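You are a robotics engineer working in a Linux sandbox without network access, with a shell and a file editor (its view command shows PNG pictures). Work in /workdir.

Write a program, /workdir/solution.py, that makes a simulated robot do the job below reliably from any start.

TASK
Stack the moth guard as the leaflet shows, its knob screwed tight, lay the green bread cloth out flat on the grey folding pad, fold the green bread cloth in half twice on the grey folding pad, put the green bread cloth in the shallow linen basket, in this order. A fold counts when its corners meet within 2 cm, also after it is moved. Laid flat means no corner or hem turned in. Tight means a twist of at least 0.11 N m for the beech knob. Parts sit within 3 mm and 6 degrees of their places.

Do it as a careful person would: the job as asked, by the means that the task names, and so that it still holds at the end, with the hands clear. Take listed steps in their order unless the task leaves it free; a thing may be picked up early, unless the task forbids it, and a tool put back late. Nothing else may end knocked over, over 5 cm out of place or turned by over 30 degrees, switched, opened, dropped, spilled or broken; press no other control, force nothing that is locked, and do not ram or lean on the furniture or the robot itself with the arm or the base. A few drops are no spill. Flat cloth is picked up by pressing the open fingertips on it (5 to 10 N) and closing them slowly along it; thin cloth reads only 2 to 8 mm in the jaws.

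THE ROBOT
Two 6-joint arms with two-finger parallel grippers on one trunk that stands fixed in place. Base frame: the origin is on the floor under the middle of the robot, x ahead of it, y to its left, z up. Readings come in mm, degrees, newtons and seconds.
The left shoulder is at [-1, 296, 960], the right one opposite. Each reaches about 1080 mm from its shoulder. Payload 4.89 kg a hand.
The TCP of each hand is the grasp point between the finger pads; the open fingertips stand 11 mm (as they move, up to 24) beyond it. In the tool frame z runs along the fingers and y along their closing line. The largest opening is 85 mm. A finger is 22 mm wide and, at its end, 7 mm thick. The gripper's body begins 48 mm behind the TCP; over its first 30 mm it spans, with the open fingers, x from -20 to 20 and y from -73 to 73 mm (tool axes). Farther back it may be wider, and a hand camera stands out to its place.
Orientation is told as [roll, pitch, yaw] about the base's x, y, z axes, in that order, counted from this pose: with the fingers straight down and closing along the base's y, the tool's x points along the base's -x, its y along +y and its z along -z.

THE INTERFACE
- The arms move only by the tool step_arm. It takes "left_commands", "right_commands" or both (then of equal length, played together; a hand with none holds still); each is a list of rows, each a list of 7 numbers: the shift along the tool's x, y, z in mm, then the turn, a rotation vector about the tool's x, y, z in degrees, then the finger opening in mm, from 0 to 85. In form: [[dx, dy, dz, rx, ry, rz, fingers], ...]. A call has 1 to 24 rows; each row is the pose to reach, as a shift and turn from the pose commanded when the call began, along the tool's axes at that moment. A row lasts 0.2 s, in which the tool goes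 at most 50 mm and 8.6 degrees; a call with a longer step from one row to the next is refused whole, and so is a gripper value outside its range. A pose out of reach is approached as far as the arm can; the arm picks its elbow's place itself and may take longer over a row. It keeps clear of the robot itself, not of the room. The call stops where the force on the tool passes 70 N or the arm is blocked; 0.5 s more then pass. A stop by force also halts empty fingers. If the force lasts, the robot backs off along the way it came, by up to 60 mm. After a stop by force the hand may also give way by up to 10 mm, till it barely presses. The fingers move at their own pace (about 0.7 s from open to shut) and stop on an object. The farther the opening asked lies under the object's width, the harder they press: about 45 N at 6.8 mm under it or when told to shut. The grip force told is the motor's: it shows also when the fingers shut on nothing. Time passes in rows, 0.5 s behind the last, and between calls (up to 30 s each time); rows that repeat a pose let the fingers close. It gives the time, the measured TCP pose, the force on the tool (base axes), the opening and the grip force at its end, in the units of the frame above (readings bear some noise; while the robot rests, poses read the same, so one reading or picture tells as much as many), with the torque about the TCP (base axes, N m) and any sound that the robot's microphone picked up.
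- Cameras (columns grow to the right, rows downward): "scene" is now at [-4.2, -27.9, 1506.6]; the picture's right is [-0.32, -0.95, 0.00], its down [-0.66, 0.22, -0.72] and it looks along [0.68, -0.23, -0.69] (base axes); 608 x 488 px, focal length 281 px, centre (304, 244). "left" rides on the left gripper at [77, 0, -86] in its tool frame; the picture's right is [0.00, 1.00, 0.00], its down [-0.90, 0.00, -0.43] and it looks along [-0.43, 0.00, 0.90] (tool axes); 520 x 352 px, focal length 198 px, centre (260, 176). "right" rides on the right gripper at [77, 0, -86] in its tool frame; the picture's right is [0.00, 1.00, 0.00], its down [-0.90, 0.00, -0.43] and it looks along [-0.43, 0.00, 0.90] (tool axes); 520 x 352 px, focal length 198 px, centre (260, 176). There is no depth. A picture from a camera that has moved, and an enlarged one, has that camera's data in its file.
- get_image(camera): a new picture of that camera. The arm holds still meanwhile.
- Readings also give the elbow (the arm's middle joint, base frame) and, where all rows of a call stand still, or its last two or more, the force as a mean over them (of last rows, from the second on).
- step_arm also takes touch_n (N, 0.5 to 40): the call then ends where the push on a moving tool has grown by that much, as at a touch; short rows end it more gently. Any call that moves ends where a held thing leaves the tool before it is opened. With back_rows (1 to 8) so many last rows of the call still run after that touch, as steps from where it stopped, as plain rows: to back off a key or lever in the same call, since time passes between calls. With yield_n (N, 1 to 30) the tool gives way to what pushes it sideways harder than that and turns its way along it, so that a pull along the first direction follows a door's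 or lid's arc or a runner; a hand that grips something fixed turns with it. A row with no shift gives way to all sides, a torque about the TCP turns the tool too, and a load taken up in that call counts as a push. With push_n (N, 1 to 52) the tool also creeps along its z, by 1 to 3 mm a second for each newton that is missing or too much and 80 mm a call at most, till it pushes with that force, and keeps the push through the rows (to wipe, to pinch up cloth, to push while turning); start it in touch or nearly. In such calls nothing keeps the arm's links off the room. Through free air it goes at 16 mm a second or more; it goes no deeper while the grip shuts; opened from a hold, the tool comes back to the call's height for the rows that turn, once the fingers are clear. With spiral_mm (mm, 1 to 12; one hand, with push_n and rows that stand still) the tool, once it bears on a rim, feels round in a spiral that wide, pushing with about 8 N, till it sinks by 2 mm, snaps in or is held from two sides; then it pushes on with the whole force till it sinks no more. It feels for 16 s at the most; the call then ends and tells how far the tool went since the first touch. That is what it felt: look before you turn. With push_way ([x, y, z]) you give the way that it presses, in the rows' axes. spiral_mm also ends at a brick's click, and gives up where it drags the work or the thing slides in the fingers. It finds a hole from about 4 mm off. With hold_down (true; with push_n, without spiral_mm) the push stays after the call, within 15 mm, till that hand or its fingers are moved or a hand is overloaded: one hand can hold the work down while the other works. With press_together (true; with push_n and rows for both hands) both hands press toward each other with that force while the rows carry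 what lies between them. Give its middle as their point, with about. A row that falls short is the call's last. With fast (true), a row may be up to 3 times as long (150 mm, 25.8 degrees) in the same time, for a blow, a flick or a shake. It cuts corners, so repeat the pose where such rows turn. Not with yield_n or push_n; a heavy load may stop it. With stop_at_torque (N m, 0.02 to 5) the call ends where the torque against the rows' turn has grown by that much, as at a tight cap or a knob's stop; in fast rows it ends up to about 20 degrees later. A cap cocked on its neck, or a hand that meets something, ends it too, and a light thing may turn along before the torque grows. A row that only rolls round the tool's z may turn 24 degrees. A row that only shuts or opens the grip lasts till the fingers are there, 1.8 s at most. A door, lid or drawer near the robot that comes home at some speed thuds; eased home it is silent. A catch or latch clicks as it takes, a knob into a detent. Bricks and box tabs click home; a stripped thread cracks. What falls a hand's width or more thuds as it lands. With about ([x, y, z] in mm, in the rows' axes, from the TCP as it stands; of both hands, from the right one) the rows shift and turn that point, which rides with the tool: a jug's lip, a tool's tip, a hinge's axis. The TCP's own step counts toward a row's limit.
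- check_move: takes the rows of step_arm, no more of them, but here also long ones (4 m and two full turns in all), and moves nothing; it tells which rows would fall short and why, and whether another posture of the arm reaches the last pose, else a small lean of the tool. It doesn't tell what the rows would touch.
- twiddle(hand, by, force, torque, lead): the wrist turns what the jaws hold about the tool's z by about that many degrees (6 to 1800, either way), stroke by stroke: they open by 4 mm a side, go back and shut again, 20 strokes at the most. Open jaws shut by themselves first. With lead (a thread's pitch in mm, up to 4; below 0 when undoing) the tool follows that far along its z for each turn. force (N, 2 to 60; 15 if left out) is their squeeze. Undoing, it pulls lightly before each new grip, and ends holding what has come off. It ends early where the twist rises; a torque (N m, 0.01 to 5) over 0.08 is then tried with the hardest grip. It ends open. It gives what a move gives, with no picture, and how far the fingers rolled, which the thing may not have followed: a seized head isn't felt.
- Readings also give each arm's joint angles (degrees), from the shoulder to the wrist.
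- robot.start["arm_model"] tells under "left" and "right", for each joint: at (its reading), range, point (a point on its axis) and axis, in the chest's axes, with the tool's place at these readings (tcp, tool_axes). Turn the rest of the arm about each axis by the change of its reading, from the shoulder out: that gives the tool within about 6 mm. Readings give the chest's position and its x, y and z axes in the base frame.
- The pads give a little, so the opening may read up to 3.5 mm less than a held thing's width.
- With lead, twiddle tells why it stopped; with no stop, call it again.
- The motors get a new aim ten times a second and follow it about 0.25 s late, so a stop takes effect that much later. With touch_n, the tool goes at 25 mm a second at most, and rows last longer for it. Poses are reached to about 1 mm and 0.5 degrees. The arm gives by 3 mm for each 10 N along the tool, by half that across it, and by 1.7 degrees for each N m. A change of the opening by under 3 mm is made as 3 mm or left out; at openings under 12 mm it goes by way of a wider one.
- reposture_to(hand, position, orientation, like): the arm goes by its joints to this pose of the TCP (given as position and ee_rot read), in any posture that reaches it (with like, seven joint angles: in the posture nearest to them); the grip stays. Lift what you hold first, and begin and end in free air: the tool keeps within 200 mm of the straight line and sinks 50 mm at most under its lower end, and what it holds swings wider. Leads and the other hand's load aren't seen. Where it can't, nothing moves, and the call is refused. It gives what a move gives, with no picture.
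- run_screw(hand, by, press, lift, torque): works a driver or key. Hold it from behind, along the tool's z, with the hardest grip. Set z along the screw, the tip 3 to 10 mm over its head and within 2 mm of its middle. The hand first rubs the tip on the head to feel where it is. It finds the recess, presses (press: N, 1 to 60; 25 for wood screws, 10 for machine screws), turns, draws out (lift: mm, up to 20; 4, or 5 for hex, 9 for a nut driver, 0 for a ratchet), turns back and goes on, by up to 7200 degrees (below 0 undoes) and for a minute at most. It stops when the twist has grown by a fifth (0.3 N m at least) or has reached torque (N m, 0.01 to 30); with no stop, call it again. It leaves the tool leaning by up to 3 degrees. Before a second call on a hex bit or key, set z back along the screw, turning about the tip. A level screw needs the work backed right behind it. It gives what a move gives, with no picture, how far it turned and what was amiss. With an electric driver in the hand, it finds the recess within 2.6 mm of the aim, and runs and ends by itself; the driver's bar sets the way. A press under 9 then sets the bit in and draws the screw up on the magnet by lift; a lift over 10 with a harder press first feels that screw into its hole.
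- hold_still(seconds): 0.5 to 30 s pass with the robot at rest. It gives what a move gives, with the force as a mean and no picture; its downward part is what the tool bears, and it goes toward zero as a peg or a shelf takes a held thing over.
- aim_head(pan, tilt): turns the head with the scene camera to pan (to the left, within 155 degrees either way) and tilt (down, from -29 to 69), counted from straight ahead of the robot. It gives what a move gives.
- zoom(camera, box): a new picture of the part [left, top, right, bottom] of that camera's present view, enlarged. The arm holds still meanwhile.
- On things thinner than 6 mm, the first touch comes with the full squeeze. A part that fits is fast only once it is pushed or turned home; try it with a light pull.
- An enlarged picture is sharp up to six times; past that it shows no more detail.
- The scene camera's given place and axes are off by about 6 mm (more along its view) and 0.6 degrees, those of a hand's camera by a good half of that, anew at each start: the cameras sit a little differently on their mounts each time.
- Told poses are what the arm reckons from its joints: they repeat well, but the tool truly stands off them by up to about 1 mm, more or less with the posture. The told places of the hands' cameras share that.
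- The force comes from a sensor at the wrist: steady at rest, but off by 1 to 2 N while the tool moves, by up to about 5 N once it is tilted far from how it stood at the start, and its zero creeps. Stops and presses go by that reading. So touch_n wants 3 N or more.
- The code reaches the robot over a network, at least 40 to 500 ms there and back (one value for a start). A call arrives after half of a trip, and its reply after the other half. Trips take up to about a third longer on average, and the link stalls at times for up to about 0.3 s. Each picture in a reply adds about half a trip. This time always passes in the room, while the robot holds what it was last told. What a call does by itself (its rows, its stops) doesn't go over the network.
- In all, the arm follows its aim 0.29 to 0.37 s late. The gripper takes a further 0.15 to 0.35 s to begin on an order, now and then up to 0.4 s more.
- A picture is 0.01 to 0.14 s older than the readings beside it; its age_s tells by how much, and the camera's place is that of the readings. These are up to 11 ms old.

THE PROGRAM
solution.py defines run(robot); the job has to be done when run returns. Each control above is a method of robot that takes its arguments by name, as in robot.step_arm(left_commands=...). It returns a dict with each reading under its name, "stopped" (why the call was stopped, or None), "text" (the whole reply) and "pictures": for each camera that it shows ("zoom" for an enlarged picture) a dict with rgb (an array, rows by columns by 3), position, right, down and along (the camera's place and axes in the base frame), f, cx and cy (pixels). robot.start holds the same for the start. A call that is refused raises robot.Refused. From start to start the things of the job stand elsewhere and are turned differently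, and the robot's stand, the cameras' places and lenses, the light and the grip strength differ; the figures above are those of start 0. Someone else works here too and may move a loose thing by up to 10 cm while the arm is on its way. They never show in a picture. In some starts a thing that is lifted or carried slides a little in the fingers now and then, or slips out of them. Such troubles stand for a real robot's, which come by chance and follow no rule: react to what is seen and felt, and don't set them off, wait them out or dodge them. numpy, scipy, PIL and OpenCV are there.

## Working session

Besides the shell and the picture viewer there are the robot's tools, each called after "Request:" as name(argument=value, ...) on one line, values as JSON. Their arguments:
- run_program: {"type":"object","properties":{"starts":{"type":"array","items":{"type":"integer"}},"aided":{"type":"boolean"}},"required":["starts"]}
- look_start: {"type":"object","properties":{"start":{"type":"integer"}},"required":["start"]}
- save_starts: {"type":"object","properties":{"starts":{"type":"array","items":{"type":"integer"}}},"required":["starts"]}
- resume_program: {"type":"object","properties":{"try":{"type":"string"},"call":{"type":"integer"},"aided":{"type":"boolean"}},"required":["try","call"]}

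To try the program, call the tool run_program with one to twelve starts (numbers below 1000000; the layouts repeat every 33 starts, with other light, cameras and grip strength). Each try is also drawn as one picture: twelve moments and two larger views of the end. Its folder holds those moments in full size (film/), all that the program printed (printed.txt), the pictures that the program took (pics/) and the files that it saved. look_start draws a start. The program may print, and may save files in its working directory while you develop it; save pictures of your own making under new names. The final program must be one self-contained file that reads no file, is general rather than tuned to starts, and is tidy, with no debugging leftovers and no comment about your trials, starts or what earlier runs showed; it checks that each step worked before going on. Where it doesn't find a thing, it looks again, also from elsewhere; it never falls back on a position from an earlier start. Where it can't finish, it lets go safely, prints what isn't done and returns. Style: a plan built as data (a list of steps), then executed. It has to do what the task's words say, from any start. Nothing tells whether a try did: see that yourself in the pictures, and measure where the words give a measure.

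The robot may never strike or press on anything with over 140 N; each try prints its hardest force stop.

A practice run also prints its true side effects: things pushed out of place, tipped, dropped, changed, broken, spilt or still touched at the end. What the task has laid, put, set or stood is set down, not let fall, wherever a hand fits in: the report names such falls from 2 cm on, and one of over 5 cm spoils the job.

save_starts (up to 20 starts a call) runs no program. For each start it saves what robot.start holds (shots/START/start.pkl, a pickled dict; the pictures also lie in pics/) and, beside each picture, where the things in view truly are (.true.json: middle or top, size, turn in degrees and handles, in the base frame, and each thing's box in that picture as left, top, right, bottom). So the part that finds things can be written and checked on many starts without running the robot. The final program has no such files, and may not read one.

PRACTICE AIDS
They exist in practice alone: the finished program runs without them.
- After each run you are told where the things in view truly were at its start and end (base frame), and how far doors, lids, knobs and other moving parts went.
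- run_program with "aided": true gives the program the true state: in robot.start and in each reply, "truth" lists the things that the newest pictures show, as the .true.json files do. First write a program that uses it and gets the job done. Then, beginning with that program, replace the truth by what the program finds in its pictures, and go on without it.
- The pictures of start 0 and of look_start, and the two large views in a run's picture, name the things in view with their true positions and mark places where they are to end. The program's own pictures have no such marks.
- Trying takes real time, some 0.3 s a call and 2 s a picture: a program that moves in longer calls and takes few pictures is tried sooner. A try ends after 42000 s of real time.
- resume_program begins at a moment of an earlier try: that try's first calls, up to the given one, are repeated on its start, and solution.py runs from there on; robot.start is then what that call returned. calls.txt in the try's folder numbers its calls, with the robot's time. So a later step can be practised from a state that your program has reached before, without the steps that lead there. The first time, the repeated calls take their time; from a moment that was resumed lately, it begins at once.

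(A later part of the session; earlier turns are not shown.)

View /workdir/view/a.png

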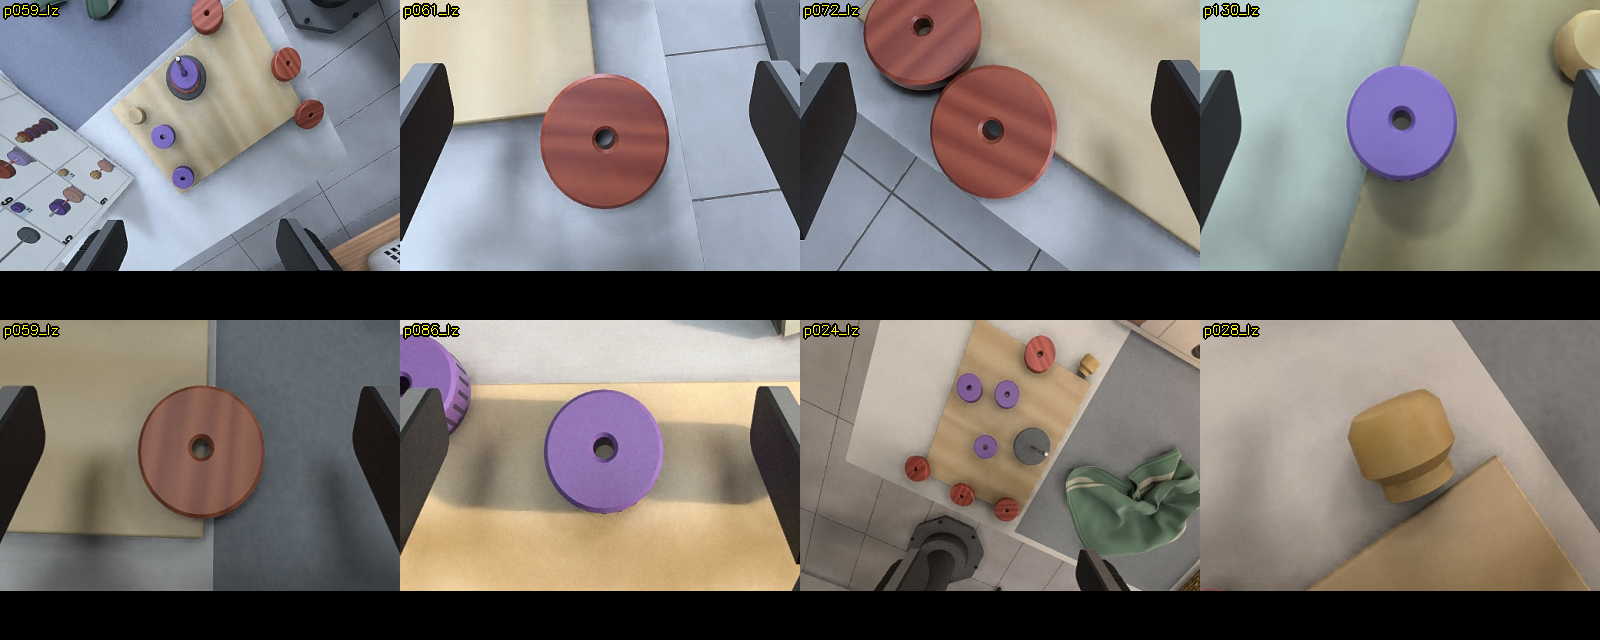

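```bash
cd /workdir && wc -l src/*.py exp/*.py && cat tools/dev.sh tools/final.sh && cat src/a_base.py
```

```text
   337 src/a_base.py
   158 src/b_room.py
   190 src/c_see.py
   180 src/d_outline.py
    61 src/dev.py
   355 src/e_guard.py
   444 src/f_cloth.py
   120 src/g_fold.py
    50 src/h_plan.py
    13 exp/_room.py
    12 exp/all.py
    23 exp/c1.py
    59 exp/c2.py
    12 exp/cloth.py
    30 exp/common.py
    36 exp/e1.py
    34 exp/e2.py
    81 exp/e3.py
    80 exp/e4.py
    39 exp/f1.py
    18 exp/f2.py
    32 exp/f3.py
    18 exp/f4.py
    13 exp/f5.py
    62 exp/fc.py
   104 exp/g1.py
    15 exp/g2.py
    35 exp/g3.py
    23 exp/g4.py
    69 exp/log.py
   361 exp/old_f_cloth.py
   134 exp/old_g_fold.py
    46 exp/v1.py
  3244 total
#!/bin/bash
cd /workdir; tools/mk.sh src/a_base.py src/c_see.py src/d_outline.py src/b_room.py src/e_guard.py src/f_cloth.py src/g_fold.py src/h_plan.py src/dev.py exp/log.py "$@"; date
#!/bin/bash
cd /workdir; tools/mk.sh src/a_base.py src/c_see.py src/d_outline.py src/b_room.py src/e_guard.py src/f_cloth.py src/g_fold.py src/h_plan.py; date
import copy
import math
import random
from collections import namedtuple
from contextlib import suppress
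from functools import partial

import cv2
import numpy as np
from scipy import ndimage
from scipy.spatial.transform import Rotation

UP = np.array([0.0, 0.0, 1.0])
FINGERS_DOWN = np.diag([-1.0, 1.0, -1.0])
HANDS = ("left", "right")
SIDES = {"left": 1, "right": -1}
BASKET_HEIGHT = 46.0


class Miss(Exception):
    """An attempt at a step did not work out."""


class Slip(Miss):
    """What was between the fingers has left them."""


class Undone(Miss):
    """The result of the step before no longer holds."""


# ---------------------------------------------------------------- geometry

def unit(v):
    v = np.asarray(v, float)
    return v / max(np.linalg.norm(v), 1e-9)


def norm(v):
    return float(np.linalg.norm(v))


def at_height(p, z):
    return np.array([p[0], p[1], z], float)


def heading(deg):
    return np.array([math.cos(math.radians(deg)), math.sin(math.radians(deg)), 0.0])


def bearing(v):
    return math.degrees(math.atan2(v[1], v[0]))


def wrap(deg, period=360.0):
    return (deg + period / 2) % period - period / 2


def turn(axis, deg):
    return Rotation.from_rotvec(unit(axis) * deg, degrees=True).as_matrix()


def turn_vector(matrix):
    return Rotation.from_matrix(matrix).as_rotvec(degrees=True)


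def tool_axes(yaw, lean=0.0, toward=None):
    """Fingers down and turned by yaw, then leaned so that they point toward a bearing."""
    axes = turn(UP, yaw) @ FINGERS_DOWN
    if lean:
        axes = turn(np.cross(heading(yaw if toward is None else toward), UP), lean) @ axes
    return axes


def finger_length(opening):
    """How far the fingertips stand beyond the TCP."""
    return 24 - 13 * (opening / 85) ** 1.9


class Frame:
    """A level frame, turned by a yaw."""

    def __init__(self, centre, yaw):
        self.centre, self.yaw = centre, yaw
        self.x, self.y = heading(yaw), heading(yaw + 90)

    def at(self, x, y, z=0.0):
        return self.centre + x * self.x + y * self.y + z * UP

    def local(self, points):
        return (np.asarray(points)[..., :2] - self.centre[:2]) @ np.array([self.x[:2], self.y[:2]]).T


class Picture:
    """A camera picture with its pinhole model."""

    def __init__(self, data):
        self.rgb = np.ascontiguousarray(data["rgb"])
        self.position = np.array(data["position"], float)
        self.axes = np.array([unit(data[k]) for k in ("right", "down", "along")])
        self.f = float(data["f"])
        self.centre = np.array([data["cx"], data["cy"]], float) - 0.5
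        self.size = np.array(self.rgb.shape[1::-1])
        self.free = np.ones(self.rgb.shape[:2], bool)

    def pixel(self, points):
        local = (np.asarray(points, float) - self.position) @ self.axes.T
        return self.centre + self.f * local[..., :2] / np.maximum(local[..., 2:], 1e-3)

    def box(self, point, radius):
        """The part of the picture that shows a ball."""
        sight = unit(point - self.position)
        marks = self.pixel([point + s * radius * unit(np.cross(sight, a)) for a in self.axes[:2] for s in (1, -1)])
        size = self.size * np.clip((np.ptp(marks, axis=0) / self.size).max(), 1 / 6, 0.98)
        corner = np.clip((marks.min(0) + marks.max(0) - size) / 2, 0, self.size - size)
        return [round(float(v)) for v in (*corner, *(corner + size))]

    def hide_hand(self, p, axes, opening):
        """Marks the pixels that the camera's own gripper covers."""
        half, tip = opening / 2, finger_length(opening)
        blocks = [(12, [(half - 1, tip + 1), (half + 8, tip + 1), (half - 1, tip - 40), (half + 9, tip - 40)]),
                  (19, [(half + 2, tip - 24), (half + 16, tip - 24), (half - 6, tip - 44), (8, -56), (73, -56)]),
                  (20, [(0, -46), (40, -46), (0, -70), (73, -70)])]
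        covered = np.zeros(self.free.shape, np.uint8)
        for depth, outline in blocks:
            for side in (1, -1):
                corners = np.array([(x, side * y, z) for y, z in outline for x in (depth, -depth)])
                cv2.fillConvexPoly(covered, cv2.convexHull(self.pixel(p + corners @ axes.T).astype(np.int32)), 1)
        self.free = covered == 0


# ---------------------------------------------------------------- the arms

class Reach:
    """Inverse kinematics of one arm in the posture that it starts in."""

    def __init__(self, model, chest):
        point, axis = np.array(model["point"], float), np.array(model["axis"], float)
        self.base = point[0] + chest
        self.range = np.array(model["range"], float)
        across = unit(axis[1])
        flat = lambda v: v - across * (v @ across)
        self.upper, self.fore = norm(flat(point[3] - point[1])), norm(flat(point[4] - point[3]))
        self.offset = (point[5] - point[0]) @ across
        self.side = np.sign(self.offset)
        tcp, along = np.array(model["tcp"], float), np.array(model["tool_axes"], float)[2]
        self.hand = (tcp - point[5]) @ along
        self.wrist = abs((tcp - point[5]) @ unit(axis[5]))

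    def solve(self, p, axes):
        """The spare reach in mm and the joint angles, with the places of the wrist."""
        centre = p - self.hand * axes[:, 2]
        d = centre - self.base
        radius = max(norm(d[:2]), abs(self.offset) + 1)
        azimuth = bearing(d) - math.degrees(math.asin(self.offset / radius))
        out, across = heading(azimuth), heading(azimuth + 90)
        w = unit(np.cross(axes[:, 2], across))
        joint = centre - self.wrist * w
        x, z = (joint - self.base) @ out, joint[2] - self.base[2]
        span = math.hypot(x, z)
        cosine = (span ** 2 - self.upper ** 2 - self.fore ** 2) / (2 * self.upper * self.fore)
        elbow = math.acos(np.clip(cosine, -1, 1))
        inner = math.atan2(self.fore * math.sin(elbow), self.upper + self.fore * math.cos(elbow))
        shoulder = 90 - math.degrees(math.atan2(z, x) + inner)
        pitch = shoulder + math.degrees(elbow) + math.degrees(math.atan2(w[2], w @ out))
        roll = 90 - self.side * math.degrees(math.asin(np.clip(axes[:, 2] @ across, -1, 1)))
        spin = self.side * math.degrees(math.atan2(w @ axes[:, 1], -w @ axes[:, 0]))
        angles = np.array([self.side * azimuth, shoulder, 0, math.degrees(elbow), pitch, roll, spin])
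        return self.upper + self.fore - span, angles, centre, joint - self.offset * across

    def margin(self, p, axes):
        """How comfortably a pose is reached; below zero it is not."""
        spare, angles, _, _ = self.solve(np.asarray(p, float), axes)
        room = np.minimum(angles - self.range[:, 0], self.range[:, 1] - angles)[[0, 1, 4, 5, 6]]
        return min(spare - 6, 3 * (room.min() - 4), 3 * (66 - abs(angles[5] - 90)))

    def nearest(self, p, axes, spare=4):
        """The place, drawn toward the shoulder as far as it is out of reach."""
        return p + 1.3 * min(0, self.solve(p, axes)[0] - spare) * unit(at_height(p - self.base, 0))

    def between(self, start, end):
        """Poses on the straight line from one pose to another that turn the wrist within its range."""
        ends = []
        for p, axes in (start, end):
            a = self.solve(p, axes)[1]
            ends.append(np.radians([self.side * a[0], a[4] - a[1] - a[3], self.side * (90 - a[5]), self.side * a[6]]))
        count = math.ceil(np.abs(ends[1] - ends[0]).max() / math.radians(35))
        poses = []
        for t in np.arange(1, count) / max(count, 1):
            azimuth, pitch, roll, spin = ends[0] + t * (ends[1] - ends[0])
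            out = heading(math.degrees(azimuth))
            across = np.cross(UP, out)
            w = math.cos(pitch) * out + math.sin(pitch) * UP
            z = math.sin(roll) * across + math.cos(roll) * np.cross(across, w)
            x = -math.cos(spin) * w - math.sin(spin) * np.cross(z, w)
            p, axes = start[0] + t * (end[0] - start[0]), np.column_stack([x, np.cross(z, x), z])
            poses.append((self.nearest(p, axes, 20), axes))
        return poses + [end]

    def balls(self, p, axes, opening):
        """Balls (centre and radius) that cover the hand, its camera and the wrist."""
        tip, half = finger_length(opening), opening / 2
        hand = [(0, 0, -72, 30), (0, 0, -108, 40), (0, 0, -150, 41), (0, 0, -195, 43), (0, 0, -250, 52),
                (50, 0, -100, 13), (82, 0, -97, 22)]
        for s in (1, -1):
            hand += [(6, s * (half + 3), tip - 6, 6), (-6, s * (half + 3), tip - 6, 6), (0, s * half, tip - 20, 11),
                     (0, s * (half + 8), tip - 40, 14), (0, s * (0.7 * half + 22), -42, 20),
                     (0, s * (0.4 * half + 36), -62, 21)]
        hand = np.array(hand, float)
        _, angles, centre, joint = self.solve(p, axes)
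        across = self.offset * heading(self.side * angles[0] + 90)
        wrist = [(*(joint + t * across), 52) for t in (0, 0.5, 1)] + [(*(joint + across + centre) / 2, 44)]
        return np.vstack([np.column_stack([p + hand[:, :3] @ axes.T, hand[:, 3]]), wrist])


class Body:
    """The robot's controls in terms of poses in the base frame."""

    def __init__(self, robot):
        self.robot = robot
        self.state = dict(robot.start)
        chest = np.array(self.state["chest position"], float)
        self.reach = {h: Reach(self.state["arm_model"][h], chest) for h in HANDS}
        self.aim = {h: self.pose(h) for h in HANDS}
        self.opening = {h: min(85.0, self.width(h)) for h in HANDS}
        self.first = {h: (Picture(robot.start["pictures"][h]), self.pose(h), self.width(h)) for h in HANDS}
        self.camera_offset = {h: np.zeros(3) for h in HANDS}
        self.scene = Picture(robot.start["pictures"]["scene"])

    def pose(self, hand):
        angles = self.state[hand + "_ee_rot"]
        axes = Rotation.from_euler("xyz", angles, degrees=True).as_matrix() @ FINGERS_DOWN
        return np.array(self.state[hand + "_position"], float), axes

    def width(self, hand):
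        return float(self.state[hand + "_grip_width"])

    def force(self, hand):
        return np.array(self.state[hand + "_wrist_force"], float)

    def call(self, name, **arguments):
        try:
            reply = getattr(self.robot, name)(**{key: value for key, value in arguments.items() if value is not None})
        except self.robot.Refused as refusal:
            raise Miss(f"{name} was refused: {refusal}") from None
        self.state.update(reply)
        return reply

    def commands(self, poses):
        """Rows for the robot; poses maps a hand to its rows (position, axes, opening)."""
        commands = {}
        for hand, rows in poses.items():
            p0, axes0 = self.aim[hand]
            commands[hand + "_commands"] = [
                [round(float(v), 3) for v in (*(axes0.T @ (p - p0)), *turn_vector(axes0.T @ axes), opening)]
                for p, axes, opening in rows]
        return commands

    def reaches(self, hand, way):
        """Whether the robot reckons that a hand gets through some waypoints."""
        return f"{hand} hand would fall short" not in self.call("check_move", **self.commands({hand: way}))

    def play(self, poses, **options):
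        """Moves through rows in one call."""
        reply = self.call("step_arm", **self.commands(poses), **options)
        bent = reply["stopped"] or any(k in options for k in ("push_n", "yield_n"))
        for hand, rows in poses.items():
            p, axes, self.opening[hand] = rows[-1]
            here, facing = self.pose(hand)
            astray = norm(here - p) > 3 or norm(turn_vector(facing.T @ axes)) > 2
            self.aim[hand] = (here, facing) if bent or astray else (np.array(p, float), axes)
        if reply["stopped"] and "asked" not in reply["stopped"]:
            raise (Slip if "left the tool" in reply["stopped"] else Miss)(reply["stopped"])
        return reply

    def travel(self, ways, pace=42.0, **options):
        """Moves hands together through waypoints (position, axes, opening); None keeps a value."""
        last = {h: (*self.aim[h], self.opening[h]) for h in ways}
        rows = {h: [] for h in ways}
        for leg in range(max(map(len, ways.values()))):
            goal = {h: tuple(old if new is None else new for old, new in zip(last[h], way[min(leg, len(way) - 1)]))
                    for h, way in ways.items()}
            swing = {h: turn_vector(last[h][1].T @ goal[h][1]) for h in ways}
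            count = 1
            for h in ways:
                shift = norm(goal[h][0] - last[h][0])
                spin = 22 if shift < 1e-3 and norm(swing[h][:2]) < 1e-3 else 8
                count = max(count, math.ceil(max(shift / pace, norm(swing[h]) / spin) - 1e-6))
            for h in ways:
                for t in np.arange(1, count + 1) / count:
                    rows[h].append((last[h][0] + t * (goal[h][0] - last[h][0]),
                                    last[h][1] @ Rotation.from_rotvec(t * swing[h], degrees=True).as_matrix(),
                                    goal[h][2]))
            last = goal
        total = len(next(iter(rows.values())))
        chunk = math.ceil(total / math.ceil(total / 24))
        for first in range(0, total, chunk):
            reply = self.play({h: r[first:first + chunk] for h, r in rows.items()}, **options)
            if reply["stopped"]:
                break
            if any(norm(self.pose(h)[0] - r[first:first + chunk][-1][0]) > 20 for h, r in rows.items()):
                raise Miss("a hand did not reach its place")
        return reply

    def route(self, hand, stops):
        """Waypoints through the stops (position, axes, opening) that keep the wrist within its range."""
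        way, last = [], self.aim[hand]
        for p, axes, opening in stops:
            goal = (last[0] if p is None else p, last[1] if axes is None else axes)
            way += [(*pose, opening) for pose in self.reach[hand].between(last, goal)]
            last = goal
        return way

    def go(self, hand, p=None, axes=None, opening=None, **options):
        return self.travel({hand: self.route(hand, [(p, axes, opening)])}, **options)

    def camera(self, hand, pose):
        """Where a hand's camera is, and its axes, with the tool at a pose."""
        picture, (p, axes), _ = self.first[hand]
        change = pose[1] @ axes.T
        return pose[0] + change @ (picture.position - p) + pose[1] @ self.camera_offset[hand], picture.axes @ change.T

    def look(self, camera, point=None, radius=None):
        """A new picture, enlarged round a point if one is given."""
        whole = self.scene
        if camera in HANDS:
            p, axes = self.pose(camera)
            whole = copy.copy(self.first[camera][0])
            whole.position, whole.axes = self.camera(camera, (p, axes))
        if point is None:
            picture = Picture(self.call("get_image", camera=camera)["pictures"][camera])
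        else:
            picture = Picture(self.call("zoom", camera=camera, box=whole.box(point, radius))["pictures"]["zoom"])
        if camera in HANDS:
            picture.position += axes @ self.camera_offset[camera]
            picture.hide_hand(p, axes, self.width(camera))
        return picture
```

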